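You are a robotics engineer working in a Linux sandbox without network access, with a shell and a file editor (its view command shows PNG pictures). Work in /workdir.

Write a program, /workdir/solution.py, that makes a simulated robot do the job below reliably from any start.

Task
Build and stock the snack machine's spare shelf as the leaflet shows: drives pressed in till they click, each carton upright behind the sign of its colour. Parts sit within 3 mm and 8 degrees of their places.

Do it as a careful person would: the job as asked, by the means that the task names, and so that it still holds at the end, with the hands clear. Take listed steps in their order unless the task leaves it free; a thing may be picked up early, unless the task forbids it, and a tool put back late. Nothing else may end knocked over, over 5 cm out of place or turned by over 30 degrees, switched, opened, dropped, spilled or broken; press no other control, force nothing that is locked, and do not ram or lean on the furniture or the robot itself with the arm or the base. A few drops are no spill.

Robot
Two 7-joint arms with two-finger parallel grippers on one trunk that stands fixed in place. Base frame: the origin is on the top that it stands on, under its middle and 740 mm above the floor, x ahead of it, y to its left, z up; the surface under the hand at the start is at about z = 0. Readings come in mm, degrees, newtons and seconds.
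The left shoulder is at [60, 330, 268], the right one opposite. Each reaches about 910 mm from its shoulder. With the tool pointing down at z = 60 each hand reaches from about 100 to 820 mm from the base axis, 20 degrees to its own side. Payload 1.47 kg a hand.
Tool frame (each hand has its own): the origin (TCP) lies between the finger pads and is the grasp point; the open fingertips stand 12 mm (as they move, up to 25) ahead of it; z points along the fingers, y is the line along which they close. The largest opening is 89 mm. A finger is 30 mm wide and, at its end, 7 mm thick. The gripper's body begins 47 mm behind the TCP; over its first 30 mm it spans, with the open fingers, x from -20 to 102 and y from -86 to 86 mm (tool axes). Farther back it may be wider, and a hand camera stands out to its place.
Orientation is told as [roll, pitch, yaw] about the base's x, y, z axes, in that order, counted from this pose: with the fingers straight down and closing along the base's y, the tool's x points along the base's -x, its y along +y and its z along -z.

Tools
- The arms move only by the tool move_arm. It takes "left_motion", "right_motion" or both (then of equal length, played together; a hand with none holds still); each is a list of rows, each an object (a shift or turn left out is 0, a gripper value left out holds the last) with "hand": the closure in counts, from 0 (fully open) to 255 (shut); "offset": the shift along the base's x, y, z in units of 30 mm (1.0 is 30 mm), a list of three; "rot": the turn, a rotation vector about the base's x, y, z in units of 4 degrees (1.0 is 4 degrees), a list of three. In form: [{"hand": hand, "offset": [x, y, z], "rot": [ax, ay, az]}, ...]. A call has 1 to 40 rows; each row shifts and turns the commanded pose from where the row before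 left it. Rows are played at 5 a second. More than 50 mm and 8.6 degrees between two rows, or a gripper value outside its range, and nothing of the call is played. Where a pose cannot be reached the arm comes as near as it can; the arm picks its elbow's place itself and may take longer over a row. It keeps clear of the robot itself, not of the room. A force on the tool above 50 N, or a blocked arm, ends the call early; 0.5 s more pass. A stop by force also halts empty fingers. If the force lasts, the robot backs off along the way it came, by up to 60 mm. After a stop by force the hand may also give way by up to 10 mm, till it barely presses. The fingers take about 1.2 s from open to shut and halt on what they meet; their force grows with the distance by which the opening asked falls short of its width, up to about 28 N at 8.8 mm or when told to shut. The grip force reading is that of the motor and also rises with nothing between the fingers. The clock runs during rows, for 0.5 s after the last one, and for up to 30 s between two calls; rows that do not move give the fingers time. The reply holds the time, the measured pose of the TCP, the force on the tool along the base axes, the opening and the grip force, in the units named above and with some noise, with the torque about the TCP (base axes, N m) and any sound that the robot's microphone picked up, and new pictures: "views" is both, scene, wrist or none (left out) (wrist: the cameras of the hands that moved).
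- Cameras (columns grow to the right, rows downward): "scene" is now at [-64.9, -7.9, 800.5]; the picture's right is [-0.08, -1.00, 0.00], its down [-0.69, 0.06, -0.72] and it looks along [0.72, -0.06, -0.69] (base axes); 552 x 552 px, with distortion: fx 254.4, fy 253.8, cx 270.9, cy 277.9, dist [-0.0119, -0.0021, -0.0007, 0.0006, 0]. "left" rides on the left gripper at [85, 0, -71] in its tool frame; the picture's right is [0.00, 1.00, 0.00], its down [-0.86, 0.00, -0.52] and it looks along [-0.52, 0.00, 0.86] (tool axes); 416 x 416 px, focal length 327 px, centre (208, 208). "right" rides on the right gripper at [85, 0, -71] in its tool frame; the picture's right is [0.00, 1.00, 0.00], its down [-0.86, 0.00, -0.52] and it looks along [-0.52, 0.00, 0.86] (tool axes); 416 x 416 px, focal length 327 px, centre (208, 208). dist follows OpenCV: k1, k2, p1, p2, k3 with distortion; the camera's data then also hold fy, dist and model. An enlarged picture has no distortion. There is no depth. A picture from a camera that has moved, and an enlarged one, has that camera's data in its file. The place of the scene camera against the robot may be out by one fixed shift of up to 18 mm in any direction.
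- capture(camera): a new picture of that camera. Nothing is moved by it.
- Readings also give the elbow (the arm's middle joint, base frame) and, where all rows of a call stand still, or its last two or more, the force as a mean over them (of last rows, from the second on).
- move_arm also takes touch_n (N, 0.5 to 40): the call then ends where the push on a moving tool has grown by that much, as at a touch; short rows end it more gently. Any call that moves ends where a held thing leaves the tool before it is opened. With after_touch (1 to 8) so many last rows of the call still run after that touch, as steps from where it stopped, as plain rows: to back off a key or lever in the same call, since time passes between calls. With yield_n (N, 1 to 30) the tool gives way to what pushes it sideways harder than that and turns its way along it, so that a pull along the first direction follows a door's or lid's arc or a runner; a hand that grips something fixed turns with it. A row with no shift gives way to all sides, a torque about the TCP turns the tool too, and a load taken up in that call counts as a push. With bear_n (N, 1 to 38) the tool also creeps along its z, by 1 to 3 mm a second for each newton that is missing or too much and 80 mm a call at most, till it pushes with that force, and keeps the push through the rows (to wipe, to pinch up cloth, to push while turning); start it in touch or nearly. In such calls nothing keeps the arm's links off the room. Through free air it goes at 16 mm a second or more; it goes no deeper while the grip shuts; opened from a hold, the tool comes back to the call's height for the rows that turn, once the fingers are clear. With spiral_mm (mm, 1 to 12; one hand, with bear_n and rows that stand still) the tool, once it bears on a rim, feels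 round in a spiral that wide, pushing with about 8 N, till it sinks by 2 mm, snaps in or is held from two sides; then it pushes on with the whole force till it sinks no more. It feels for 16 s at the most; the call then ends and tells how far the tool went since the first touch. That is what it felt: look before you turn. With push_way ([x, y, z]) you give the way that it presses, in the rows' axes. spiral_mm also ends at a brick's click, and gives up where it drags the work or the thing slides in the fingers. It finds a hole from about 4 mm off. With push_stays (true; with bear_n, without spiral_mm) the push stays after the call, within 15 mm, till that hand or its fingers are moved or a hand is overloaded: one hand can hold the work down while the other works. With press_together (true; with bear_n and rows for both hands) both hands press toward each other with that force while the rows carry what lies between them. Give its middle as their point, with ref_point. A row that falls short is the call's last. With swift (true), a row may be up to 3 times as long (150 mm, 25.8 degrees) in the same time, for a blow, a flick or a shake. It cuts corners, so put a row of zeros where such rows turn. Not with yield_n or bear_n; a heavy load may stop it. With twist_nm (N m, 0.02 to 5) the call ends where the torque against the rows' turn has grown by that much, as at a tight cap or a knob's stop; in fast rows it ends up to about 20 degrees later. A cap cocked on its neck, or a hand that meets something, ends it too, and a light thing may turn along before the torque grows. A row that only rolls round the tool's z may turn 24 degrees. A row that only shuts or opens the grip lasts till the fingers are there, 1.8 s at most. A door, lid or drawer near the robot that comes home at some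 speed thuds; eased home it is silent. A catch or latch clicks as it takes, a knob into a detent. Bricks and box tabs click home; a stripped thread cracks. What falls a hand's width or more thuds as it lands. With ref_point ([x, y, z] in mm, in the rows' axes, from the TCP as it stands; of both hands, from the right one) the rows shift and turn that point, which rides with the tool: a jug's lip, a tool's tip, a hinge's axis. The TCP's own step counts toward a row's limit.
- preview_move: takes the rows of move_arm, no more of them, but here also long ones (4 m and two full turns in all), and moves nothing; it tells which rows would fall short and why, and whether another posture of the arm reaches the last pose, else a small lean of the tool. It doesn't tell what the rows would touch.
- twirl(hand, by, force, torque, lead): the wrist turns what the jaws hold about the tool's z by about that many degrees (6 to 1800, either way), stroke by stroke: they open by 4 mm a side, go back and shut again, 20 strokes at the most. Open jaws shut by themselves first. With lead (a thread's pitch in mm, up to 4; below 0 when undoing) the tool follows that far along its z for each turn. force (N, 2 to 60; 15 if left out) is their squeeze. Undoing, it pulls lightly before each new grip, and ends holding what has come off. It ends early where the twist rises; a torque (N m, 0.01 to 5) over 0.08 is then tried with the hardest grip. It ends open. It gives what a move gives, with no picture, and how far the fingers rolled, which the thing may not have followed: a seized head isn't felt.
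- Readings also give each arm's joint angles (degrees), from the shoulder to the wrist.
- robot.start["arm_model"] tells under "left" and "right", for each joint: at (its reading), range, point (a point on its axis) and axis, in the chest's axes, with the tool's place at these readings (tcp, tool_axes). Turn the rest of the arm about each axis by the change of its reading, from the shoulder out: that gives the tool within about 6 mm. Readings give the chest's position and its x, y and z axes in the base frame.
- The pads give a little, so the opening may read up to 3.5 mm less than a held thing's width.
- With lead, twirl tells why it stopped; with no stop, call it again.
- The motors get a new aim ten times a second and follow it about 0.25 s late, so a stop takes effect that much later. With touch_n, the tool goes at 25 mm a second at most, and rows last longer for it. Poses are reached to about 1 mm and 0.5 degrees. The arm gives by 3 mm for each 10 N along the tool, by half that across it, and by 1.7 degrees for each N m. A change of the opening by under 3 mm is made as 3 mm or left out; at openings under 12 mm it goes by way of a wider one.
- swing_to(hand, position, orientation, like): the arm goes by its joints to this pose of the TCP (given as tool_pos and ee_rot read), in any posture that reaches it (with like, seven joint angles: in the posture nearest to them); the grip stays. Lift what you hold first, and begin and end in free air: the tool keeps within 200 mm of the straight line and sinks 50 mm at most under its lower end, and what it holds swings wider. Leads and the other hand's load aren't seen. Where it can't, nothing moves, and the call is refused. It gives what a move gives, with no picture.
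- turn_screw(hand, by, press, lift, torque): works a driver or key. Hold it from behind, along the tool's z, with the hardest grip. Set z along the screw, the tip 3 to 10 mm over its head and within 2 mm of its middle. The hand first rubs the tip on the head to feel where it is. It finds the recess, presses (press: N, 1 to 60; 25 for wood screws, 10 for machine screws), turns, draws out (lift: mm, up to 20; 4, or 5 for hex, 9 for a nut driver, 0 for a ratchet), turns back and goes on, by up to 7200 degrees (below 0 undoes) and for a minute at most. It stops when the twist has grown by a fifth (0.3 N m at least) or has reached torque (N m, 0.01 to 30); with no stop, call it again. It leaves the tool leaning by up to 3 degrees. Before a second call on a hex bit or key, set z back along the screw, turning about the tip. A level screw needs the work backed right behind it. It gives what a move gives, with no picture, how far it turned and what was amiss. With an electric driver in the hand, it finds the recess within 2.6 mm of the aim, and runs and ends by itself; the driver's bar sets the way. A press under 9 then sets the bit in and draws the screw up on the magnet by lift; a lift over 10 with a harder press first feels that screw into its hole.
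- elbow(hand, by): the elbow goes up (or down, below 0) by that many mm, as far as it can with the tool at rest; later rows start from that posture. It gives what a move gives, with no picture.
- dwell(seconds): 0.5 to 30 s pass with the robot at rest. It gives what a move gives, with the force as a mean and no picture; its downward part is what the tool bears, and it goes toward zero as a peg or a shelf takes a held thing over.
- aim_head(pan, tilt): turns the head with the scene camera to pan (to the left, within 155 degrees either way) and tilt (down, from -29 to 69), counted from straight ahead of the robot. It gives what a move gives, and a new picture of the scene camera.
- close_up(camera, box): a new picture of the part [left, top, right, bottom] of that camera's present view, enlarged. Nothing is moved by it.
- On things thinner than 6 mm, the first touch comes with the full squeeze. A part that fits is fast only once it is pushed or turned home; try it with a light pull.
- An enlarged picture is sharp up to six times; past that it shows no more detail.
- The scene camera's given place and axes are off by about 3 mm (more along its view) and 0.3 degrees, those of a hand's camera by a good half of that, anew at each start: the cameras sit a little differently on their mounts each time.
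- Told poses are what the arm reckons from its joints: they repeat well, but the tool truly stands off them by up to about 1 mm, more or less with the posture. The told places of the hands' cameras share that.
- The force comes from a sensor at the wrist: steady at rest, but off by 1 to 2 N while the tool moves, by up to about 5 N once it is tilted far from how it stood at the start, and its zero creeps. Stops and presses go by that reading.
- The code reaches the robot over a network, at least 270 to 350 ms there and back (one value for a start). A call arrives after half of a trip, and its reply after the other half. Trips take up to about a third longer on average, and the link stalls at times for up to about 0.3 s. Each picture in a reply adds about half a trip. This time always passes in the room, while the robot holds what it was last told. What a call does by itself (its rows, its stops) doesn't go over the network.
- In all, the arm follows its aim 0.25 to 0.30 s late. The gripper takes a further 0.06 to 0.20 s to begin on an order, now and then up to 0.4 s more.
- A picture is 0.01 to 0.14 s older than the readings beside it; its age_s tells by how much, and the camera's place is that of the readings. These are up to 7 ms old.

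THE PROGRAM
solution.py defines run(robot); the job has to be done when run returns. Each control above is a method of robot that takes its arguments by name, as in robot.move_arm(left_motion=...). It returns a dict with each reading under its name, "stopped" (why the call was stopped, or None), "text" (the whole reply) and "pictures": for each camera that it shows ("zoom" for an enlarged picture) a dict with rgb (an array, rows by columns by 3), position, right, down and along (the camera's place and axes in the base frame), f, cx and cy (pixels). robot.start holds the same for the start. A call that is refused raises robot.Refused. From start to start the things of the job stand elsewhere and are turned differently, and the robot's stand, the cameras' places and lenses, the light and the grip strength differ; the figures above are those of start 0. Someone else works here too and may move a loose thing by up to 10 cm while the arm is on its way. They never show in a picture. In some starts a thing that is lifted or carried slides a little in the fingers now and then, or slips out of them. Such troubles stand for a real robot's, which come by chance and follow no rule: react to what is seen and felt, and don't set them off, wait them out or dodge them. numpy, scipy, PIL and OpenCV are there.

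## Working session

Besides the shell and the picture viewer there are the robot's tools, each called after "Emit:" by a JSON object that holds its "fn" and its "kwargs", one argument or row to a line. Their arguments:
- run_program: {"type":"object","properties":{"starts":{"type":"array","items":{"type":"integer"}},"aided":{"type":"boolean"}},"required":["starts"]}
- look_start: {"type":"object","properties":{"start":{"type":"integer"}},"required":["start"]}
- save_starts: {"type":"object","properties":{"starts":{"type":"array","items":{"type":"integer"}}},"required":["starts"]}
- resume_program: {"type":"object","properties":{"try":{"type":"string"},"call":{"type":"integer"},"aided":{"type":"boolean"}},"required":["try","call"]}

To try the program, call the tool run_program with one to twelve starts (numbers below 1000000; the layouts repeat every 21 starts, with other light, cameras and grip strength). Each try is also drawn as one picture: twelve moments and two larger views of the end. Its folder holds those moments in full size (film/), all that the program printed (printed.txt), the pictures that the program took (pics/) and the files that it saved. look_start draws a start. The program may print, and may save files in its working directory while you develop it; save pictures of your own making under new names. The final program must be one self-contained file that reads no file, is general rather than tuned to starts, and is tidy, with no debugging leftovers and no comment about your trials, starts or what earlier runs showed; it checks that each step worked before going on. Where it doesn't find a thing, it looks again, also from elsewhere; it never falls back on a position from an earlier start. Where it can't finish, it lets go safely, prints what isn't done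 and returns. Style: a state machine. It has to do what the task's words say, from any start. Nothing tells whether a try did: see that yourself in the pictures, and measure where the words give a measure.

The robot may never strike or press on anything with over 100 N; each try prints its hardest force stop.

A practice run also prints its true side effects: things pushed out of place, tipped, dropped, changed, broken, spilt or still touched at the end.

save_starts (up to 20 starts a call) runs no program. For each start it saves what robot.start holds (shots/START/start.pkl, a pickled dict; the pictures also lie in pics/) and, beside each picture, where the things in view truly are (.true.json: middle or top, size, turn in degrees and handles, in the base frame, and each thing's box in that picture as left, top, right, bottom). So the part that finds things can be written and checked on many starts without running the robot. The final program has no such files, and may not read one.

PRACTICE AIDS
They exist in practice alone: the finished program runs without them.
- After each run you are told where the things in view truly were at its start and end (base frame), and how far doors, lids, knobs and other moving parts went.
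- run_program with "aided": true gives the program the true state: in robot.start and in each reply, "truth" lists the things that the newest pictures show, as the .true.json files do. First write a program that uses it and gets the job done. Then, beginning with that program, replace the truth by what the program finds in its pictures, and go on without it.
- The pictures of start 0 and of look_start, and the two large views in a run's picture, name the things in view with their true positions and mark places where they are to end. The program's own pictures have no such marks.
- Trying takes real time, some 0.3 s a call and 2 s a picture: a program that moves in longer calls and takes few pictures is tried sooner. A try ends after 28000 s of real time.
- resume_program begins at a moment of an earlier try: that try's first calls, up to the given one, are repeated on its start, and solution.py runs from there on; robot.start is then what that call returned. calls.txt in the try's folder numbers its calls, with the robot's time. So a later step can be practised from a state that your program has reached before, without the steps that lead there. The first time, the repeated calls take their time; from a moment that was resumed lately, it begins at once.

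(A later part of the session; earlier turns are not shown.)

Emit:
{"fn": "run_program", "kwargs": {
  "starts": [2,3,5,7,11,14],
  "aided": true
}}

```text
start 2: the program ran to its end; ended at 1252 s after 551 calls; force stops 0; side effects: none; picture: runs/012_start2/film.png
truly, at the start (base frame, mm): snack shelf deck middle [495.0, -88.0, 10.0], turned 179.0 degrees; lane divider middle [420.0, -465.0, 32.0], turned 90.0 degrees; lane divider middle [420.0, -405.0, 32.0], turned 90.0 degrees; lane divider middle [420.0, -345.0, 32.0], turned 90.0 degrees; lane divider middle [420.0, -285.0, 32.0], turned 90.0 degrees; front guard middle [540.0, -375.0, 25.0], turned 90.0 degrees; blue lane sign middle [600.0, -290.0, 22.0], turned 90.0 degrees; red lane sign middle [600.0, -460.0, 22.0], turned 90.0 degrees; green lane sign middle [600.0, -375.0, 22.0], turned 90.0 degrees; orange snack pusher middle [606.0, 53.0, 31.0], turned -16.0 degrees; blue snack carton middle [395.0, 320.0, 56.0], turned 90.0 degrees; orange snack pusher middle [479.0, 245.0, 39.0], turned 84.0 degrees; red snack carton middle [411.0, 135.0, 56.0], turned 45.0 degrees; orange snack pusher middle [686.0, 329.0, 20.0], turned 89.0 degrees; green snack carton middle [399.0, 228.0, 56.0], turned -22.0 degrees; lane drive middle [590.0, 150.0, 28.0], turned 90.0 degrees
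truly, at the end (base frame, mm): snack shelf deck middle [495.0, -88.0, 10.0], turned 179.0 degrees; lane divider middle [538.0, -102.0, 31.0], turned 179.0 degrees; lane divider middle [452.0, -100.0, 31.0], turned 179.0 degrees; lane divider middle [622.0, -103.0, 31.0], turned 179.0 degrees; lane divider middle [367.0, -99.0, 31.0], turned 179.0 degrees; front guard middle [496.0, -25.0, 24.0], turned -1.0 degrees; blue lane sign middle [581.0, -1.0, 21.0], turned 179.0 degrees; red lane sign middle [497.0, 0.0, 21.0], turned -1.0 degrees; orange snack pusher middle [410.0, -84.0, 38.0], turned 179.0 degrees; blue snack carton middle [579.0, -50.0, 55.0], turned 180.0 degrees; orange snack pusher middle [580.0, -87.0, 38.0], turned 179.0 degrees; red snack carton middle [494.0, -49.0, 55.0], turned 179.0 degrees; orange snack pusher middle [495.0, -86.0, 38.0], turned 179.0 degrees; green snack carton middle [411.0, -47.0, 55.0], turned -1.0 degrees; lane drive middle [409.0, -151.0, 27.0], turned 179.0 degrees; lane drive middle [494.0, -152.0, 27.0], turned -1.0 degrees
[1251 #551] = not done: divider is not in its place; divider is not in its place; divider is not in its place {'SURVEY': 1, 'GRASP': 20, 'INSERT': 20, 'SEARCH': 10}

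start 3: the program ran to its end; ended at 1778 s after 800 calls; force stops 0; side effects: none; picture: runs/012_start3/film.png
truly, at the start (base frame, mm): snack shelf deck middle [487.0, -51.0, 10.0], turned -171.0 degrees; lane divider middle [420.0, -465.0, 32.0], turned 90.0 degrees; lane divider middle [420.0, -405.0, 32.0], turned 90.0 degrees; lane divider middle [420.0, -345.0, 32.0], turned 90.0 degrees; lane divider middle [420.0, -285.0, 32.0], turned 90.0 degrees; front guard middle [540.0, -375.0, 25.0], turned 90.0 degrees; blue lane sign middle [600.0, -290.0, 22.0], turned 90.0 degrees; red lane sign middle [600.0, -460.0, 22.0], turned 90.0 degrees; green lane sign middle [600.0, -375.0, 22.0], turned 90.0 degrees; orange snack pusher middle [666.0, 176.0, 34.0], turned -11.0 degrees; blue snack carton middle [395.0, 320.0, 56.0], turned 90.0 degrees; orange snack pusher middle [505.0, 235.0, 39.0], turned 90.0 degrees; red snack carton middle [395.0, 150.0, 56.0], turned 90.0 degrees; orange snack pusher middle [522.0, 335.0, 39.0], turned 93.0 degrees; green snack carton middle [397.0, 219.0, 56.0], turned -178.0 degrees; lane drive middle [590.0, 150.0, 28.0], turned 90.0 degrees
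truly, at the end (base frame, mm): snack shelf deck middle [487.0, -51.0, 10.0], turned -171.0 degrees; lane divider middle [615.0, -43.0, 31.0], turned 9.0 degrees; lane divider middle [363.0, -84.0, 31.0], turned 9.0 degrees; lane divider middle [420.0, -341.0, 32.0], turned 90.0 degrees; lane divider middle [447.0, -71.0, 31.0], turned -171.0 degrees; front guard middle [477.0, 11.0, 24.0], turned 10.0 degrees; blue lane sign middle [557.0, 50.0, 21.0], turned 9.0 degrees; red lane sign middle [473.0, 36.0, 21.0], turned 10.0 degrees; orange snack pusher middle [570.0, -35.0, 38.0], turned -171.0 degrees; blue snack carton middle [562.0, 2.0, 55.0], turned -170.0 degrees; orange snack pusher middle [486.0, -49.0, 38.0], turned -171.0 degrees; red snack carton middle [479.0, -12.0, 55.0], turned -170.0 degrees; orange snack pusher middle [403.0, -63.0, 38.0], turned -171.0 degrees; green snack carton middle [395.0, -26.0, 55.0], turned 9.0 degrees; lane drive middle [581.0, -101.0, 27.0], turned 9.0 degrees; lane drive middle [413.0, -128.0, 27.0], turned -171.0 degrees
[1778 #800] = not done: divider is not in its place {'SURVEY': 1, 'GRASP': 29, 'INSERT': 23, 'PUT_BACK': 1, 'LOST': 2, 'SEARCH': 25}

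start 5: the program ran to its end; ended at 1766 s after 774 calls; force stops 0; side effects: lanes pusher0 on the floor; picture: runs/012_start5/film.png
truly, at the start (base frame, mm): snack shelf deck middle [490.0, -72.0, 10.0], turned 94.0 degrees; lane divider middle [420.0, -465.0, 32.0], turned 90.0 degrees; lane divider middle [420.0, -405.0, 32.0], turned 90.0 degrees; lane divider middle [420.0, -345.0, 32.0], turned 90.0 degrees; lane divider middle [420.0, -285.0, 32.0], turned 90.0 degrees; front guard middle [540.0, -375.0, 25.0], turned 90.0 degrees; blue lane sign middle [600.0, -290.0, 22.0], turned 90.0 degrees; red lane sign middle [600.0, -460.0, 22.0], turned 90.0 degrees; green lane sign middle [600.0, -375.0, 22.0], turned 90.0 degrees; orange snack pusher middle [664.0, 165.0, 35.0], turned -133.0 degrees; blue snack carton middle [395.0, 320.0, 56.0], turned 90.0 degrees; orange snack pusher middle [505.0, 235.0, 39.0], turned 90.0 degrees; red snack carton middle [409.0, 142.0, 56.0], turned -90.0 degrees; orange snack pusher middle [465.0, 313.0, 39.0], turned 60.0 degrees; green snack carton middle [395.0, 235.0, 56.0], turned 90.0 degrees; lane drive middle [590.0, 150.0, 28.0], turned 90.0 degrees
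truly, at the end (base frame, mm): snack shelf deck middle [490.0, -72.0, 10.0], turned 94.0 degrees; lane divider middle [468.0, 55.0, 31.0], turned 94.0 degrees; lane divider middle [474.0, -31.0, 31.0], turned -86.0 degrees; lane divider middle [480.0, -115.0, 31.0], turned 94.0 degrees; lane divider middle [486.0, -200.0, 31.0], turned 94.0 degrees; front guard middle [553.0, -68.0, 24.0], turned -86.0 degrees; blue lane sign middle [584.0, -151.0, 21.0], turned 93.0 degrees; red lane sign middle [600.0, -460.0, 22.0], turned 90.0 degrees; green lane sign middle [600.0, -375.0, 22.0], turned 90.0 degrees; blue snack carton middle [535.0, -154.0, 55.0], turned 94.0 degrees; orange snack pusher middle [498.0, -157.0, 38.0], turned 94.0 degrees; red snack carton middle [529.0, -70.0, 55.0], turned 94.0 degrees; orange snack pusher middle [492.0, -72.0, 38.0], turned 94.0 degrees; green snack carton middle [522.0, 15.0, 55.0], turned -86.0 degrees; lane drive middle [420.0, 8.0, 27.0], turned 94.0 degrees; lane drive middle [432.0, -161.0, 27.0], turned -86.0 degrees
[1765 #774] = not done: pusher is not in its place; red sign is not in its place; green sign is not in its place {'SURVEY': 1, 'SEARCH': 51, 'GRASP': 15, 'INSERT': 15, 'LOST': 1}

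start 7: the program ran to its end; ended at 997 s after 461 calls; force stops 0; side effects: none; picture: runs/012_start7/film.png
truly, at the start (base frame, mm): snack shelf deck middle [524.0, 31.0, 10.0], turned -81.0 degrees; lane divider middle [420.0, -365.0, 32.0], turned 90.0 degrees; lane divider middle [420.0, -305.0, 32.0], turned 90.0 degrees; lane divider middle [420.0, -245.0, 32.0], turned 90.0 degrees; lane divider middle [420.0, -185.0, 32.0], turned 90.0 degrees; front guard middle [540.0, -275.0, 25.0], turned 90.0 degrees; blue lane sign middle [600.0, -190.0, 22.0], turned 90.0 degrees; red lane sign middle [600.0, -360.0, 22.0], turned 90.0 degrees; green lane sign middle [600.0, -275.0, 22.0], turned 90.0 degrees; orange snack pusher middle [464.0, 253.0, 39.0], turned -133.0 degrees; blue snack carton middle [404.0, 426.0, 56.0], turned -136.0 degrees; orange snack pusher middle [466.0, 335.0, 39.0], turned 107.0 degrees; red snack carton middle [395.0, 250.0, 56.0], turned 90.0 degrees; orange snack pusher middle [496.0, 431.0, 39.0], turned 12.0 degrees; green snack carton middle [395.0, 335.0, 56.0], turned 90.0 degrees; lane drive middle [590.0, 250.0, 28.0], turned 90.0 degrees
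truly, at the end (base frame, mm): snack shelf deck middle [524.0, 31.0, 10.0], turned -81.0 degrees; lane divider middle [518.0, 159.0, 31.0], turned 99.0 degrees; lane divider middle [543.0, -9.0, 31.0], turned -81.0 degrees; lane divider middle [531.0, 75.0, 31.0], turned -81.0 degrees; lane divider middle [557.0, -92.0, 31.0], turned 99.0 degrees; front guard middle [462.0, 22.0, 24.0], turned 99.0 degrees; blue lane sign middle [424.0, 102.0, 21.0], turned -81.0 degrees; red lane sign middle [437.0, 17.0, 21.0], turned -81.0 degrees; green lane sign middle [450.0, -66.0, 21.0], turned -81.0 degrees; orange snack pusher middle [535.0, -53.0, 38.0], turned -82.0 degrees; blue snack carton middle [470.0, 109.0, 55.0], turned 99.0 degrees; orange snack pusher middle [522.0, 31.0, 38.0], turned -81.0 degrees; red snack carton middle [484.0, 24.0, 55.0], turned -81.0 degrees; orange snack pusher middle [509.0, 115.0, 38.0], turned -81.0 degrees; green snack carton middle [497.0, -60.0, 55.0], turned -81.0 degrees; lane drive middle [587.0, 41.0, 27.0], turned 99.0 degrees
[997 #461] = the shelf is built and stocked {'SURVEY': 1, 'GRASP': 18, 'INSERT': 19, 'SEARCH': 1}

start 11: the program ran to its end; ended at 1364 s after 600 calls; force stops 0; side effects: none; picture: runs/012_start11/film.png
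truly, at the start (base frame, mm): snack shelf deck middle [532.0, -21.0, 10.0], turned -86.0 degrees; lane divider middle [420.0, -415.0, 32.0], turned 90.0 degrees; lane divider middle [420.0, -355.0, 32.0], turned 90.0 degrees; lane divider middle [420.0, -295.0, 32.0], turned 90.0 degrees; lane divider middle [420.0, -235.0, 32.0], turned 90.0 degrees; front guard middle [540.0, -325.0, 25.0], turned 90.0 degrees; blue lane sign middle [600.0, -240.0, 22.0], turned 90.0 degrees; red lane sign middle [600.0, -410.0, 22.0], turned 90.0 degrees; green lane sign middle [600.0, -325.0, 22.0], turned 90.0 degrees; orange snack pusher middle [536.0, 213.0, 39.0], turned 87.0 degrees; blue snack carton middle [409.0, 385.0, 56.0], turned 1.0 degrees; orange snack pusher middle [505.0, 285.0, 39.0], turned 90.0 degrees; red snack carton middle [395.0, 200.0, 56.0], turned 90.0 degrees; orange snack pusher middle [445.0, 310.0, 39.0], turned 87.0 degrees; green snack carton middle [395.0, 285.0, 56.0], turned 90.0 degrees; lane drive middle [592.0, 217.0, 23.0], turned -177.0 degrees
truly, at the end (base frame, mm): snack shelf deck middle [532.0, -22.0, 10.0], turned -86.0 degrees; lane divider middle [554.0, -147.0, 31.0], turned 94.0 degrees; lane divider middle [549.0, -63.0, 31.0], turned 94.0 degrees; lane divider middle [542.0, 22.0, 31.0], turned 94.0 degrees; lane divider middle [536.0, 107.0, 31.0], turned 94.0 degrees; front guard middle [469.0, -27.0, 24.0], turned 94.0 degrees; blue lane sign middle [438.0, 57.0, 21.0], turned 94.0 degrees; red lane sign middle [444.0, -28.0, 21.0], turned 95.0 degrees; green lane sign middle [450.0, -113.0, 21.0], turned -85.0 degrees; orange snack pusher middle [530.0, -22.0, 38.0], turned -86.0 degrees; blue snack carton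 middle [486.0, 60.0, 55.0], turned 94.0 degrees; red snack carton middle [493.0, -26.0, 55.0], turned -86.0 degrees; orange snack pusher middle [523.0, 63.0, 38.0], turned -85.0 degrees; green snack carton middle [498.0, -110.0, 55.0], turned -86.0 degrees; lane drive middle [602.0, -102.0, 27.0], turned 94.0 degrees; lane drive middle [590.0, 68.0, 27.0], turned -86.0 degrees
[1363 #600] = the shelf is built and stocked {'SURVEY': 1, 'GRASP': 19, 'INSERT': 19, 'PRESS_HOME': 1, 'SEARCH': 17}

start 14: the program ran to its end; ended at 1773 s after 754 calls; force stops 0; side effects: none; picture: runs/012_start14/film.png
truly, at the start (base frame, mm): snack shelf deck middle [589.0, -77.0, 10.0], turned 99.0 degrees; lane divider middle [420.0, -465.0, 32.0], turned 90.0 degrees; lane divider middle [420.0, -405.0, 32.0], turned 90.0 degrees; lane divider middle [420.0, -345.0, 32.0], turned 90.0 degrees; lane divider middle [420.0, -285.0, 32.0], turned 90.0 degrees; front guard middle [540.0, -375.0, 25.0], turned 90.0 degrees; blue lane sign middle [600.0, -290.0, 22.0], turned 90.0 degrees; red lane sign middle [600.0, -460.0, 22.0], turned 90.0 degrees; green lane sign middle [600.0, -375.0, 22.0], turned 90.0 degrees; orange snack pusher middle [512.0, 175.0, 39.0], turned -45.0 degrees; blue snack carton middle [395.0, 320.0, 56.0], turned 90.0 degrees; orange snack pusher middle [529.0, 245.0, 39.0], turned 5.0 degrees; red snack carton middle [395.0, 150.0, 56.0], turned 90.0 degrees; orange snack pusher middle [509.0, 389.0, 35.0], turned 0.0 degrees; green snack carton middle [395.0, 235.0, 56.0], turned 90.0 degrees; lane drive middle [594.0, 169.0, 23.0], turned 179.0 degrees
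truly, at the end (base frame, mm): snack shelf deck middle [589.0, -77.0, 10.0], turned 99.0 degrees; lane divider middle [557.0, 47.0, 31.0], turned 99.0 degrees; lane divider middle [596.0, -205.0, 31.0], turned 99.0 degrees; lane divider middle [583.0, -121.0, 31.0], turned -81.0 degrees; lane divider middle [570.0, -37.0, 31.0], turned 98.0 degrees; front guard middle [652.0, -67.0, 24.0], turned -81.0 degrees; blue lane sign middle [601.0, -290.0, 22.0], turned 90.0 degrees; red lane sign middle [600.0, -460.0, 22.0], turned 90.0 degrees; green lane sign middle [601.0, -375.0, 22.0], turned 90.0 degrees; orange snack pusher middle [591.0, -77.0, 38.0], turned 99.0 degrees; blue snack carton middle [640.0, -155.0, 55.0], turned -81.0 degrees; orange snack pusher middle [578.0, 7.0, 38.0], turned 99.0 degrees; red snack carton middle [627.0, -70.0, 55.0], turned -82.0 degrees; orange snack pusher middle [604.0, -161.0, 38.0], turned 99.0 degrees; green snack carton middle [615.0, 13.0, 55.0], turned 99.0 degrees; lane drive middle [539.0, -171.0, 27.0], turned -81.0 degrees
[1773 #754] = not done: red sign is not in its place; green sign is not in its place; blue sign is not in its place {'SURVEY': 1, 'GRASP': 15, 'INSERT': 15, 'SEARCH': 51}
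```

```bash
cd /workdir; for s in 2 3 5 7 11 14; do echo "== $s"; grep -E "False|SHORT|  ! |slipped|PUT_BACK|INSERT > ALIGN|GRASP > CHOOSE|PRESS_HOME" runs/012_start$s/log.txt | grep -v "None | snap" | awk '{k=$3" "$5" "$6" "$7; if(c[k]++<2) print}' | cut -c1-215; done
```

```text
== 2
[136 #50]   SHORT left [ -0.8  -0.  -12.2   0.    0.    0. ] [45.8 29.8 10.2 93.  -5.7 58.2 56.8] [ 0.5  0.1 -0.1] []
[180 #71]   SHORT left [ -0.1  -0.6 -12.8  -0.1   0.   -0. ] [  28.2   44.7   30.4   73.8  -23.1   67.6 -120.6] [ 0.1  0.3 -0.1] []
[217 #90] INSERT > ALIGN off seat [ 0.7  1.  17.1] F [ 0.2  0.4 -0.8] cpu 0
[230 #97]   SHORT left [ -0.3  -0.1 -14.3   0.    0.1  -0. ] [  30.5   51.5   26.5   62.3  -31.5   65.1 -121.7] [ 0.3  0.5 -0.3] []
[655 #299]   SHORT right [ 0.6  0.3  3.9 -0.3 -0.2  0.1] [ 17.7  38.2   5.3  92.6  -4.1  49.6 -64.5] [-1.5 -0.6  4.8] []
[659 #301]   SHORT right [-0.3 -0.8 -4.3  0.   0.   0. ] [ 17.1  31.2   6.2  88.9  -3.6  60.4 -64.9] [ 0.2 -0.5 -0.2] []
[660 #302]   SHORT right [-0.6 -0.3 -2.6  0.   0.   0. ] [ 17.1  31.1   6.2  88.9  -3.6  60.5 -64.9] [ 0.1 -0.7  0.3] []
[660 #304]    sits_right r91 divider False 0.95 off [ 0.6 -0.4 -3.6 -0.2 -0.4 -0.2] | err [-0.2  0.2 -0.3] tilt 0 yaw 179.0
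[675 #309]    sits_right r92 divider False 0.98 off [ 0.8 -0.5 -9.   0.1  0.3 -0. ] | err [ 0.2  0.4 -0.3] tilt 0 yaw 179.0
[684 #313]    confirm r94 divider False 0.3 [ 420.3 -284.7   32. ] moved [ 0. -0. -0. -0.  0.  0.] | none near
[684 #313]    confirm r95 divider False 0.1 [ 420.3 -344.7   32. ] moved [ 0. -0. -0.  0.  0. -0.] | none near
[684 #313]    confirm r96 divider False 0.0 [ 420.3 -404.7   32. ] moved [-0.  0. -0.  0.  0.  0.] | none near
[684 #313]    confirm r97 divider False 0.0 [ 420.3 -464.7   32. ] moved [-0.  0. -0.  0.  0.  0.] | none near
[693 #317]    confirm r99 divider False 0.21 [ 420.3 -284.7   32. ] moved [-0. -0.  0.  0. -0. -0.] | none near
[693 #317]    confirm r100 divider False 0.1 [ 420.3 -344.7   32. ] moved [-0.  0. -0. -0. -0.  0.] | none near
[703 #321]    confirm r104 divider False 0.24 [ 420.3 -284.7   32. ] moved [ 0.  -0.1  0.   0.  -0.   0. ] | none near
[703 #321]    confirm r105 divider False 0.05 [ 420.3 -344.7   32. ] moved [-0.  0.  0. -0. -0.  0.] | none near
[1024 #469]   SHORT left [ 0.3  3.2 -0.1  0.3  0.1 -0. ] [  17.1   39.7   30.2   68.1  -19.5   77.1 -135.1] [ 0.   0.2 -0.1] []
[1062 #487]    sits_right r166 divider False 0.81 off [-0.5 -1.2 -3.   4.6 -2.3 -0.1] | err [ 0.8  0.7 -0.3] tilt 0 yaw 179.0
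[1075 #491]    sits_right r167 divider False 0.95 off [-1.6  1.8 -5.9 -0.7  0.3  0.3] | err [ 0.6  1.3 -0.3] tilt 0 yaw 179.0
[1088 #495]    confirm r176 divider False 0.18 [ 420.3 -284.7   32. ] moved [-0. -0.  0.  0.  0.  0.] | none near
[1109 #502]    confirm r184 divider False 0.07 [ 420.3 -464.7   32. ] moved [ 0.   0.2 -0.  -0.1  0.  -0. ] | none near
[1122 #506]    confirm r186 divider False 0.28 [ 420.3 -404.6   32. ] moved [-0. -0.  0.  0. -0. -0.] | none near
[1122 #506]    confirm r187 divider False 0.07 [ 420.3 -284.7   32. ] moved [-0.  0.  0.  0.  0. -0.] | none near
[1122 #506]    confirm r188 divider False 0.06 [ 420.3 -344.7   32. ] moved [-0.1 -0.1  0.   0.1 -0.   0. ] | none near
[1131 #510]    confirm r193 divider False 0.06 [ 420.3 -284.7   32. ] moved [-0. -0. -0.  0.  0.  0.] | none near
[1146 #518] GRASP > CHOOSE width 20.0 F [ 0.  -1.1  0.5] grip 0.1 cpu 0
[1156 #522]    confirm r198 divider False 0.09 [ 420.3 -284.7   32. ] moved [ 0.  -0.1 -0.   0.1  0.  -0. ] | none near
[1156 #522]    confirm r201 divider False 0.09 [ 420.3 -464.7   32. ] moved [ 0.   0.1 -0.  -0.1  0.   0. ] | none near
[1167 #526]    confirm r204 divider False 0.11 [ 420.3 -404.7   32. ] moved [-0.  0. -0. -0. -0. -0.] | none near
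[1167 #526]    confirm r205 divider False 0.05 [ 420.3 -464.7   32. ] moved [ 0.  0. -0.  0. -0. -0.] | none near
[1178 #530]    sits_right r213 divider False 0.76 off [ 1.  -2.6  1.1 -0.3 -1.5 -1.7] | err [ 0.2 -0.3 -0.3] tilt 0 yaw 179.0
[1189 #534]    sits_right r214 divider False 0.88 off [ 0.7  0.6 -4.   0.1 -1.3  1.9] | err [ 0.   0.  -0.3] tilt 0 yaw 179.0
[1203 #538]    confirm r224 divider False 0.14 [ 420.3 -284.7   32. ] moved [ 0. -0.  0.  0. -0. -0.] | none near
[1215 #542]    confirm r230 divider False 0.16 [ 420.3 -344.7   32. ] moved [-0.1  0.1 -0.  -0.  -0.   0. ] | none near
[1227 #546]    confirm r234 divider False 0.03 [ 420.3 -284.7   32. ] moved [ 0.  0. -0. -0.  0. -0.] | none near
== 3
[144 #50]   SHORT left [ -0.5   0.6 -11.6  -0.2  -0.2   0.1] [  18.3   32.3   41.8   98.2  -25.8   58.8 -101.4] [ 0.   0.2 -0.1] []
[208 #81] ALIGN > PUT_BACK  cpu 3
[208 #81] PUT_BACK > CARRY_OVER  cpu 0
[217 #86]   SHORT right [-1.6 -4.3 -1.3  5.2  0.3  0.4] [ 41.3  66.4   1.4  24.3   0.2  88.4 131.3] [-0.2 -0.3 -1.3] []
[222 #87]   SHORT right [-0.5 -2.7  2.   4.2  0.3  0.3] [ 41.7  64.3   0.6  41.3   0.2  74.1 131.4] [-0.2  0.2 -0.5] []
[223 #88]   SHORT right [-0.7 -2.5  0.7  3.4  0.3  0.2] [ 41.7  64.3   0.6  41.4   0.2  74.1 131.4] [ 0.1  0.3 -0.6] []
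[230 #92] INSERT > ALIGN off seat [-2.1  0.  21.5] F [ 0.   0.1 -1.1] cpu 0
[234 #95]   SHORT right [-2.2  0.2 -4.1  0.7 -0.1  0.4] [ 45.2  73.8  -9.6  24.7   7.2  83.5 130.8] [-0.3  0.2 -0.6] []
[235 #96]   SHORT right [-2.6  0.1 -3.   0.8 -0.2  0.4] [ 44.7  76.6  -9.6  19.2   7.3  86.1 131.1] [-0.2  0.  -0.2] []
[236 #97]   SHORT right [-1.8 -1.1 -3.1  0.5 -0.1  0.3] [ 44.4  77.7  -9.6  17.1   7.3  87.1 131.1] [-0.1 -0.1 -0.9] []
[239 #99]   SHORT right [-2.5 -1.8 -2.6  0.9 -0.2  0.4] [ 44.1  78.8  -9.6  14.9   7.4  88.1 131.2] [ 0.1  0.1 -1.1] []
[240 #100]   SHORT right [-2.6 -1.8 -2.5  0.8 -0.2  0.4] [ 44.2  78.8  -9.6  14.9   7.3  88.1 131.2] [ 0.2  0.1 -1.1] []
[243 #103]   SHORT right [-2.7 -1.6 -0.4 -0.  -0.2 -0.2] [ 44.7  76.6  -9.8  19.1   7.1  86.5 131.6] [ 0.2  0.6 -0.8] []
[246 #105] INSERT > ALIGN off seat [-2.1 -1.8 19.4] F [ 0.   0.2 -1. ] cpu 0
[250 #108]   SHORT right [-2.  -1.8 -5.7 -0.1 -0.2 -0.1] [ 44.3  74.7  -6.2  23.    3.6  84.5 132. ] [ 0.   0.1 -1. ] []
[251 #109]   SHORT right [-2.9 -2.6 -2.9  0.  -0.2 -0.1] [ 43.9  77.9  -5.4  16.6   2.9  87.6 132.3] [ 0.1  0.2 -1. ] []
[267 #121]   SHORT right [-3.1 -2.  -5.6  0.4  0.1 -0.1] [ 43.8  75.4  -4.3  21.6   2.   85.3 132.4] [ 0.2  0.2 -0.7] []
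[268 #122]   SHORT right [-3.5 -2.7 -3.3 -0.1  0.   0.3] [ 44.1  73.6  -4.6  24.5   1.9  84.3 132. ] [ 0.   0.  -0.9] []
[271 #125]   SHORT right [-2.7 -1.8 -1.7 -0.2 -0.1 -0.1] [ 44.1  74.1  -4.5  23.2   1.9  84.8 132.4] [ 0.   0.3 -1.1] []
[272 #126]   SHORT right [-2.8 -1.7 -1.8 -0.2 -0.1 -0.1] [ 44.   73.4  -4.   24.6   1.4  84.1 132.5] [ 0.   0.1 -1.2] []
[275 #129]   SHORT right [-4.1 -2.1  0.  -0.1 -0.2 -0.2] [ 44.   73.4  -4.   24.6   1.4  84.2 132.5] [ 0.2  0.1 -1.1] []
[286 #137] = drive slipped out of the fingers
[315 #147]   ! move_arm None | thud, thud
[439 #190]   SHORT left [ -0.3   0.2 -11.9  -0.1  -0.   -0. ] [ 31.7  28.8  13.9  97.8  -0.5  45.5 -37. ] [0.4 0.4 0. ] []
[455 #195]    confirm r67 drive False 0.17 [255.7 368.   18.8] moved [ 2.6  0.5 -1.   6.1 -5.6 -1.5] | none near
[510 #214]    confirm r74 divider False 0.09 [ 418.9 -344.4   32. ] moved [ 0.   0.2 -0.  -0.4  0.  -0. ] | err [-1.1 -3.4 -0. ] tilt 13 yaw 90.0
[510 #214]    confirm r79 divider False 0.07 [ 418.9 -344.5   32. ] moved [ 0.   0.1 -0.  -0.2  0.  -0. ] | err [-1.1 -3.5 -0. ] tilt 13 yaw 90.0
[613 #254]    confirm r87 drive False 0.24 [ 560.  -190.    19.5] moved [ 0.7  0.5 -0.5  0.  -0.   0.1] | err [ 0.   0.  -0.5] tilt 0 yaw 150.0
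[651 #266]   ! move_arm stopped in row 30 (right hand): the held thing left the tool; the commanded pose is now the measured one | thud
[651 #266]   SHORT right [-0.2 -3.8  0.1  0.1  0.  -8.2] [  12.8   22.7   12.4   99.4   -5.5   58.5 -154.1] [-0.4  0.2 -0.3] ['heard: thud', 'stopped in row 30 (right hand): the held thing left the tool; the command
[651 #266] = drive slipped out of the fingers
[746 #310]   SHORT right [ -0.8   0.5 -11.    0.    0.    0. ] [ 19.6  23.9   5.2 101.5  -3.1  54.6  16.9] [-0.5  0.3  0.2] []
[934 #402]    confirm r133 divider False 0.16 [ 418.9 -344.4   32. ] moved [ 0.  -0.2  0.   0.1 -0.  -0.4] | err [-1.1 -3.4 -0. ] tilt 13 yaw 90.0
[943 #406]    confirm r138 divider False 0.24 [ 418.9 -344.5   32. ] moved [-0.  0.  0.  0. -0. -0.] | err [-1.1 -3.5 -0. ] tilt 13 yaw 90.0
[943 #406]    confirm r139 divider False 0.08 [ 418.5 -464.5   32. ] moved [-0.   0.1 -0.  -0.1  0.   0.1] | none near
[1050 #460]    confirm r155 divider False 0.27 [ 419.  -284.5   32. ] moved [ 0.   0.  -0.  -0.  -0.  -0.1] | none near
[1056 #463]    confirm r157 divider False 0.22 [ 418.9 -344.4   32. ] moved [-0.  -0.2 -0.   0.1  0.  -0.3] | err [-1.1 -3.4  0. ] tilt 13 yaw 90.0
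[1065 #467]    confirm r160 divider False 0.07 [ 419.  -284.5   32. ] moved [-0.  0. -0. -0. -0. -0.] | none near
[1065 #467]    confirm r161 divider False 0.16 [ 418.9 -344.5   32. ] moved [-0.  -0.1 -0.   0.1 -0.  -0.4] | err [-1.1 -3.5 -0. ] tilt 13 yaw 90.0
[1065 #467]    confirm r162 divider False 0.04 [ 418.7 -404.5   32. ] moved [ 0.  0. -0. -0.  0.  0.] | none near
[1065 #467]    confirm r163 divider False 0.08 [ 418.5 -464.5   32. ] moved [-0.   0.1 -0.  -0.1  0.   0. ] | none near
[1072 #470]    confirm r164 divider False 0.05 [ 445.5 -150.7   23.8] moved [ 9.6 -1.2  0.3 -7.7 -0.3 -0.8] | none near
[1082 #474]    confirm r166 divider False 0.26 [ 419.  -284.5   32. ] moved [ 0. -0.  0.  0. -0. -0.] | none near
[1085 #477]    confirm r168 divider False 0.27 [ 418.9 -344.5   32. ] moved [ 0.  -0.4 -0.   0.3 -0.  -0.8] | err [-1.1 -3.5  0. ] tilt 13 yaw 90.0
[1095 #481]    confirm r171 divider False 0.05 [ 419.  -284.5   32. ] moved [-0. -0. -0.  0. -0. -0.] | none near
[1095 #481]    confirm r172 divider False 0.3 [ 418.9 -344.5   32. ] moved [-0.  0.  0. -0. -0.  0.] | err [-1.1 -3.5 -0. ] tilt 13 yaw 90.0
[1095 #481]    confirm r174 divider False 0.06 [ 418.5 -464.5   32. ] moved [-0.   0.1 -0.  -0.1  0.   0.1] | none near
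[1121 #493] GRASP > CHOOSE width 20.0 F [-0.3  0.6  0. ] grip 0.0 cpu 0
[1144 #505] GRASP > CHOOSE width 20.0 F [-0.6  0.5 -0.1] grip 0.0 cpu 0
[1303 #585]    confirm r207 guard False 0.0 [ 538.7 -375.2   24.6] moved [-0.1  0.  -6.7  0.   0.  -0. ] | err [-0.2  0.3 -0.4] tilt 0 yaw 90.0
[1312 #589]    confirm r209 divider False 0.1 [ 419.1 -284.4   32. ] moved [-0. -0. -0.  0. -0. -0.] | none near
[1428 #642]    confirm r229 red sign False 0.23 [ 598.7 -459.9   22. ] moved [-0.2 -0.1 -0.  -0.  -0.2  0. ] | err [ 0.1  1.3 -0. ] tilt 0 yaw 90.0
[1441 #649]    confirm r232 red sign False 0.2 [ 598.6 -460.    22. ] moved [-0.2 -0.  -0.   0.  -0.   0. ] | err [ 0.   1.4 -0. ] tilt 0 yaw 90.0
[1550 #702]    confirm r251 blue sign False 0.24 [ 599.4 -290.    22. ] moved [-0.4 -0.1 -0.   0.  -0.3  0.2] | err [ 0.   0.6 -0. ] tilt 0 yaw 90.0
== 5
[125 #34]    confirm r10 drive False 0.11 [728.3 239.4  15. ] moved [ 5.4 -0.4  0.1  0.   0.  -0.5] | none near
[134 #38]    confirm r12 drive False 0.07 [721.  179.6  17.7] moved [-3.8  1.3  0.4 -5.4 -0.5 -1.3] | none near
[134 #38]    confirm r13 drive False 0.07 [720.8 121.   17.6] moved [ 0.7  4.1 -0.5 -2.6 -3.7  0.3] | none near
[180 #57]   SHORT left [ -0.1   0.3 -12.4  -0.2   0.4  -0. ] [ 45.6  33.6   9.2  86.9  -5.3  60.  -30.1] [-0.2  0.6 -0.3] []
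[220 #76] INSERT > ALIGN off seat [-0.5 -0.1 16.8] F [ 0.   0.5 -1.3] cpu 0
[233 #83]   SHORT left [ -0.5   0.5 -11.3   0.1   0.    0. ] [ 59.5  20.5 -12.8 107.3   5.9  52.6 137.8] [ 0.1  0.2 -0.7] []
[280 #104]   SHORT left [-1.   0.2 -9.7 -0.1 -0.  -0. ] [  18.7    9.5   24.1  123.2   -5.8   47.8 -130.1] [ 0.   0.4 -0.5] []
[379 #154]   ! move_arm stopped in row 5 (left hand): the held thing left the tool; the commanded pose is now the measured one | thud
[379 #154]   SHORT left [141.6 148.6   4.3  10.4  12.9 116.9] [-2.5 43.4 26.7 62.3 -9.2 88.7 52.5] [-0.3  1.1 -0.3] ['heard: thud', 'stopped in row 5 (left hand): the held thing left the tool; the commanded pose is 
[379 #154] = pusher slipped out of the fingers
[535 #223]   SHORT right [0.9 0.3 4.  0.  0.7 0.2] [ 45.3  29.8  -2.1 107.3   0.9  42.   38.9] [ 0.5 -1.   7. ] []
[539 #225]   SHORT right [-1.3 -0.5 -4.1 -0.2 -0.7 -0.3] [ 45.7  21.   -2.3 104.5  -0.2  53.2  40.1] [ 0.4 -0.1 -0.1] []
[540 #226]   SHORT right [-1.  -0.3 -3.4 -0.1 -0.5 -0.2] [ 45.7  21.1  -2.3 104.5  -0.2  53.3  40.1] [ 0.4 -0.1  0.1] []
[551 #230]   SHORT right [ 0.4  0.1 -2.5 -0.1 -0.3 -0.2] [ 22.8 -15.6 -24.9 146.8  -9.2  47.4   5.2] [ 0.3  0.1 -0.2] []
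[704 #309]    sits_right r114 divider False 0.96 off [ 0.5 -0.1 -3.3  1.4 -0.1 -0. ] | err [-0.7  0.2 -0.4] tilt 0 yaw 94.0
[836 #367]    confirm r130 red sign False 0.18 [ 600.  -460.2   22. ] moved [ 0.1 -0.1 -0.   0.   0.1  0.3] | err [-0.2 -0.  -0. ] tilt 0 yaw 90.0
[854 #374]    confirm r134 red sign False 0.16 [ 600.  -460.2   22. ] moved [-0.  -0.1 -0.   0.  -0.1  0.1] | err [-0.2  0.  -0. ] tilt 0 yaw 90.0
[975 #423]    confirm r162 green sign False 0.09 [ 600.1 -375.3   22. ] moved [-0.1 -0.1  0.   0.  -0.1  0.1] | err [-0.3 -0.1 -0. ] tilt 0 yaw 90.0
[990 #430]    confirm r166 green sign False 0.12 [ 599.9 -375.2   22. ] moved [-0.1 -0.   0.   0.  -0.1  0.3] | err [-0.2  0.1 -0. ] tilt 0 yaw 90.0
[1637 #717]   SHORT left [ 0.5 -0.6  5.3  0.1 -0.1  0.2] [ 13.3  42.2  36.3  86.6 -26.9  60.5 -30. ] [-1.8  2.1  5.5] []
[1641 #719]   SHORT left [-0.5  0.8 -3.6 -0.   0.4 -0. ] [ 12.7  39.4  37.6  84.  -24.4  65.6 -31.6] [-0.1  0.5 -1.1] []
[1642 #720]   SHORT left [-0.4  0.5 -3.2 -0.   0.3 -0. ] [ 12.8  39.5  37.6  84.  -24.4  65.7 -31.6] [-0.1  0.4 -0.9] []
[1679 #737]   SHORT left [ 0.  -1.   4.9  0.1  0.2 -0.2] [ -3.   33.3  43.1 103.9 -27.1  53.9 145.6] [-1.9  1.7  5.7] []
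[1683 #739]   SHORT left [ 0.3  0.5 -3.2  0.  -0.1  0. ] [ -3.9  29.3  44.7 101.8 -23.3  58.7 143.3] [ 0.   0.5 -0.6] []
[1684 #740]   SHORT left [-0.2  0.5 -3.1 -0.   0.  -0. ] [ -3.9  29.3  44.7 101.9 -23.3  58.7 143.3] [ 0.   0.6 -0.8] []
[1720 #757]   SHORT left [0.2 0.  4.7 0.1 0.1 0.1] [ 22.6  56.9  41.5  63.7 -35.8  71.1 155.2] [-0.8  1.   3.2] []
[1723 #759]   SHORT left [-0.9 -0.4 -3.9 -0.1 -0.1 -0.1] [ 23.4  54.3  41.7  60.8 -33.7  75.7 153.9] [ 0.   0.2 -1.2] []
[1724 #760]   SHORT left [-0.3 -0.  -2.7 -0.1 -0.1  0. ] [ 23.3  54.2  41.8  60.8 -33.7  75.6 153.9] [-0.2  0.6 -0.9] []
[1740 #767]    sits_right r352 divider False 0.97 off [ 0.7  4.6  0.   9.9 -0.2 -0.2] | err [ 0.2 -0.5 -0.3] tilt 0 yaw 94.0
[1752 #769]   SHORT left [-0.2 -0.1 -3.1  0.5  0.3 -0.1] [-40.5  59.2  92.7 116.1 -58.4  72.  -17.2] [ 0.4  0.8 -1.5] []
== 7
[139 #50]   SHORT left [ -0.4   0.8 -13.1  -0.    0.1   0. ] [ 21.3  30.7   9.1  91.6  -5.4  58.3 -49.1] [ 0.  -0.2  0.2] []
[184 #71]   SHORT left [ -0.3   0.1 -13.1   0.    0.    0. ] [ 42.9  43.4 -12.7  71.4   9.5  66.5 128.8] [-0.2  0.  -0.1] []
[231 #97]    confirm r28 drive False 0.27 [590.  290.   27.5] moved [-0.4  0.8 -1.7 -8.5  1.3  2.2] | none near
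[282 #120]   SHORT left [ -0.7   0.2 -11.2   0.   -0.1   0. ] [ 34.   21.8 -13.9 105.4   6.5  53.5 116.1] [-0.4 -0.1 -0.1] []
[399 #178]   SHORT left [ 0.6 -0.5  5.2 -0.  -0.2 -0.3] [ 28.9  30.   10.1 105.3   3.2  38.  133.2] [-2.7  0.9  6.6] []
[403 #180]   SHORT left [-1.2  0.6 -4.8  0.  -0.1  0. ] [ 28.7  23.6  10.1 102.9   4.   46.8 133.5] [-0.5  0.1  0.3] []
[404 #181]   SHORT left [-0.8  0.3 -3.9 -0.   0.  -0. ] [ 28.7  23.6  10.1 102.8   4.   46.8 133.5] [-0.4 -0.1  0.3] []
[411 #183]   SHORT left [ 0.5  1.1 -2.7  0.   0.   0.4] [  8.5 -21.  -19.2 113.6  -6.8  86.3 -38.7] [-0.3 -0.1  0.4] []
[412 #184]   SHORT left [ 0.7  0.6 -3.1  0.   0.1  0.4] [  8.5 -20.9 -19.1 113.6  -6.8  86.4 -38.5] [-0.3  0.   0.4] []
[454 #203]   SHORT right [ 0.9  0.2  4.  -0.2  0.  -0.1] [ 56.   42.5 -19.4  88.3  16.4  51.9  22.4] [-1.5 -1.7  6.2] []
[458 #205]   SHORT right [-0.5 -0.6 -3.8  0.  -0.1  0. ] [ 56.4  35.2 -20.6  84.7  13.   62.4  24.4] [ 0.2  0.3 -0.1] []
[459 #206]   SHORT right [-0.6 -0.1 -3.5 -0.   0.   0. ] [ 56.3  35.3 -20.6  84.6  13.1  62.5  24.4] [ 0.2  0.1 -0.2] []
[471 #211]   SHORT right [-0.6 -0.6 -2.8  0.3 -0.2 -0.1] [ 42.8 -17.9 -38.7 146.6 -14.5  48.3  15.4] [ 0.3  0.1 -0.1] []
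[712 #330] INSERT > ALIGN off seat [-0.9 -0.4 18.5] F [ 0.4  0.  -0.4] cpu 0
[972 #455]    sits_right r147 divider False 0.83 off [ 1.9  2.7  0.7 -1.9  2.4  0. ] | err [-0.3 -0.6 -0.3] tilt 0 yaw 99.0
== 11
[145 #50]   SHORT left [  0.    0.3 -11.2   0.   -0.1  -0. ] [ 28.7  28.5  -2.9  94.4   1.4  57.1 -60.3] [0.1 0.4 0. ] []
[188 #71]   SHORT left [ -0.4   0.6 -13.    0.   -0.    0.1] [ 32.1  38.2   0.9  79.   -0.3  62.8 -52.3] [-0.4  0.3  0.2] []
[336 #132]   SHORT left [ -0.3  -0.  -16.    0.   -0.1  -0. ] [ 48.8  55.8 -21.6  51.8  18.3  75.2 125.8] [ 0.   0.4 -0.1] []
[337 #134] CHECK > PRESS_HOME  cpu 1
[347 #138]   SHORT left [ -0.3  -0.1 -18.8  -0.2  -0.2  -0. ] [ 49.   55.6 -20.9  55.   18.   72.  125.5] [-0.3  0.3  0. ] []
[347 #138] PRESS_HOME > CHOOSE  cpu 0
[567 #243]   SHORT right [ 0.3  0.6  3.1 -0.2 -0.1 -0.1] [ 21.4  38.2  17.8  95.4 -14.3  48.9  41. ] [-0.2  0.3  3.4] []
[632 #274]    sits_right r80 divider False 0.97 off [-0.2  0.5 -3.3  0.6 -0.  -0.1] | err [ 0.5  0.6 -0.3] tilt 0 yaw 94.0
[755 #332]    confirm r96 red sign False 0.15 [ 600.1 -408.5   22. ] moved [ 0.2 -0.2  0.   0.   0.1 -0.3] | err [ 1.5 -0.1 -0. ] tilt 0 yaw 90.0
[817 #364]    confirm r107 blue sign False 0.24 [ 600.5 -238.6   22. ] moved [ 0.2 -0.2  0.   0.   0.1 -0.3] | err [ 1.4 -0.5 -0. ] tilt 0 yaw 90.0
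[831 #371]    confirm r111 blue sign False 0.25 [ 600.4 -238.5   22. ] moved [ 0.3 -0.2  0.   0.   0.1 -0.3] | err [ 1.5 -0.4 -0. ] tilt 0 yaw 90.0
[906 #410]    confirm r126 green sign False 0.25 [ 600.4 -323.4   22. ] moved [ 0.3 -0.2  0.   0.   0.2  0.1] | err [ 1.6 -0.4 -0. ] tilt 0 yaw 90.0
[924 #417]    confirm r129 green sign False 0.26 [ 600.3 -323.5   22. ] moved [ 0.2 -0.3  0.   0.   0.   0.2] | err [ 1.5 -0.3 -0. ] tilt 0 yaw 90.0
[1216 #539]   SHORT left [ 0.9 -0.8  5.8 -0.3  0.  -0. ] [ 39.1  26.1   0.2 104.4  -0.1  49.9 133.9] [-1.   1.   6.5] []
[1220 #541]   SHORT left [-1.1  1.3 -4.2  0.5  0.   0. ] [ 39.4  22.5   0.  102.1  -0.4  55.9 134.2] [-0.5  0.7  1. ] []
[1221 #542]   SHORT left [-0.9  1.  -3.7  0.4  0.   0. ] [ 39.4  22.6   0.  102.1  -0.4  56.  134.2] [-0.4  0.8  1.2] []
[1227 #544]   SHORT left [ 0.4 -0.  -2.7  0.1  0.1 -0.1] [ 21.2 -18.6 -13.5 150.7  -5.9  47.7 103.1] [-0.2  0.5  0.8] []
[1229 #545]   SHORT left [-0.7  0.1 -2.9  0.1  0.1 -0.1] [ 21.1 -18.8 -13.5 150.8  -6.   47.8 103.2] [0.  0.5 0.8] []
[1322 #589]    sits_right r200 divider False 0.98 off [-0.4  4.1  0.3 10.   1.8  0.1] | err [-0.9  2.1 -0.3] tilt 0 yaw 94.0
[1339 #594]    sits_right r206 red sign False 0.25 off [-0.2 -0.7 -0.7  0.4  0.2 -1.3] | err [ 2.5  0.8 -0.3] tilt 0 yaw 95.0
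== 14
[135 #50]   SHORT left [ -0.9   0.5 -13.7  -0.4   0.   -0. ] [ 47.1  35.2  -7.   84.5   5.4  60.3 137.1] [-0.3 -0.2  0.1] []
[178 #71]   SHORT left [ -0.6   1.  -11.    0.   -0.1  -0. ] [ 30.4  23.    6.7 103.4  -3.1  53.6  46.9] [-0.2 -0.3 -0.1] []
[267 #112]   SHORT left [ -0.8   0.4 -14.6   0.    0.    0. ] [43.1 52.3  6.6 55.9 -5.4 71.8 57.2] [-0.2 -0.3  0.3] []
[316 #137]    confirm r41 pusher False 0.0 [529.  245.1  39.1] moved [ 0.  0. -0.  0.  0.  0.] | none near
[401 #177]   SHORT left [ 0.8 -0.2  5.2 -0.1  0.  -0.2] [ 35.8  61.3   5.7  50.9   1.7  61.2 136.1] [-0.9  0.8  6.1] []
[405 #179]   SHORT left [-1.3  0.3 -5.1  0.   0.   0. ] [ 36.2  58.4   5.4  44.4   2.   70.6 136.7] [-0.2 -0.6 -0.2] []
[557 #251]   SHORT right [ 0.4 -0.5  3.2  0.2  0.1  0.1] [ 13.   28.5  -0.1 109.2   1.3  42.3   3.3] [-1.7 -0.7  5.8] []
[561 #253]   SHORT right [-0.8 -0.  -3.   0.  -0.1 -0. ] [ 12.8  19.9  -0.1 105.7   1.   54.3   3.5] [-0.2 -0.1  0. ] []
[562 #254]   SHORT right [-0.4 -0.  -2.6 -0.   0.  -0. ] [ 12.8  19.9  -0.1 105.7   1.   54.4   3.5] [ 0.  -0.2 -0.4] []
[562 #256]    sits_right r81 divider False 0.95 off [ 0.4  0.5 -3.3  1.7 -0.2  0. ] | err [-1.   0.6 -0.4] tilt 0 yaw 99.0
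[787 #354]    confirm r113 red sign False 0.27 [ 600.  -459.9   22. ] moved [ 0.  -0.  -0.  -0.   0.   0.1] | err [ 0.1 -0.  -0. ] tilt 0 yaw 90.0
[807 #361]    confirm r117 red sign False 0.21 [ 600.1 -459.9   22. ] moved [ 0.   0.1 -0.  -0.  -0.  -0.2] | err [ 0.1 -0.1 -0. ] tilt 0 yaw 90.0
[1176 #498]    confirm r186 green sign False 0.47 [ 597.9 -376.    23. ] moved [-0.   1.6 -0.   0.1 -0.  -0. ] | err [-1.   2.1  0.9] tilt 0 yaw 90.0
[1238 #522]    confirm r201 green sign False 0.1 [ 600.2 -375.    22. ] moved [ 0.1 -0.  -0.   0.   0.1  0.1] | err [ 0.  -0.2 -0. ] tilt 0 yaw 90.0
[1439 #610]    confirm r260 blue sign False 0.48 [ 600.2 -289.9   20.4] moved [ 1.1  0.   0.  -0.   0.1  0.5] | err [ 0.1 -0.2 -1.4] tilt 0 yaw 90.0
```

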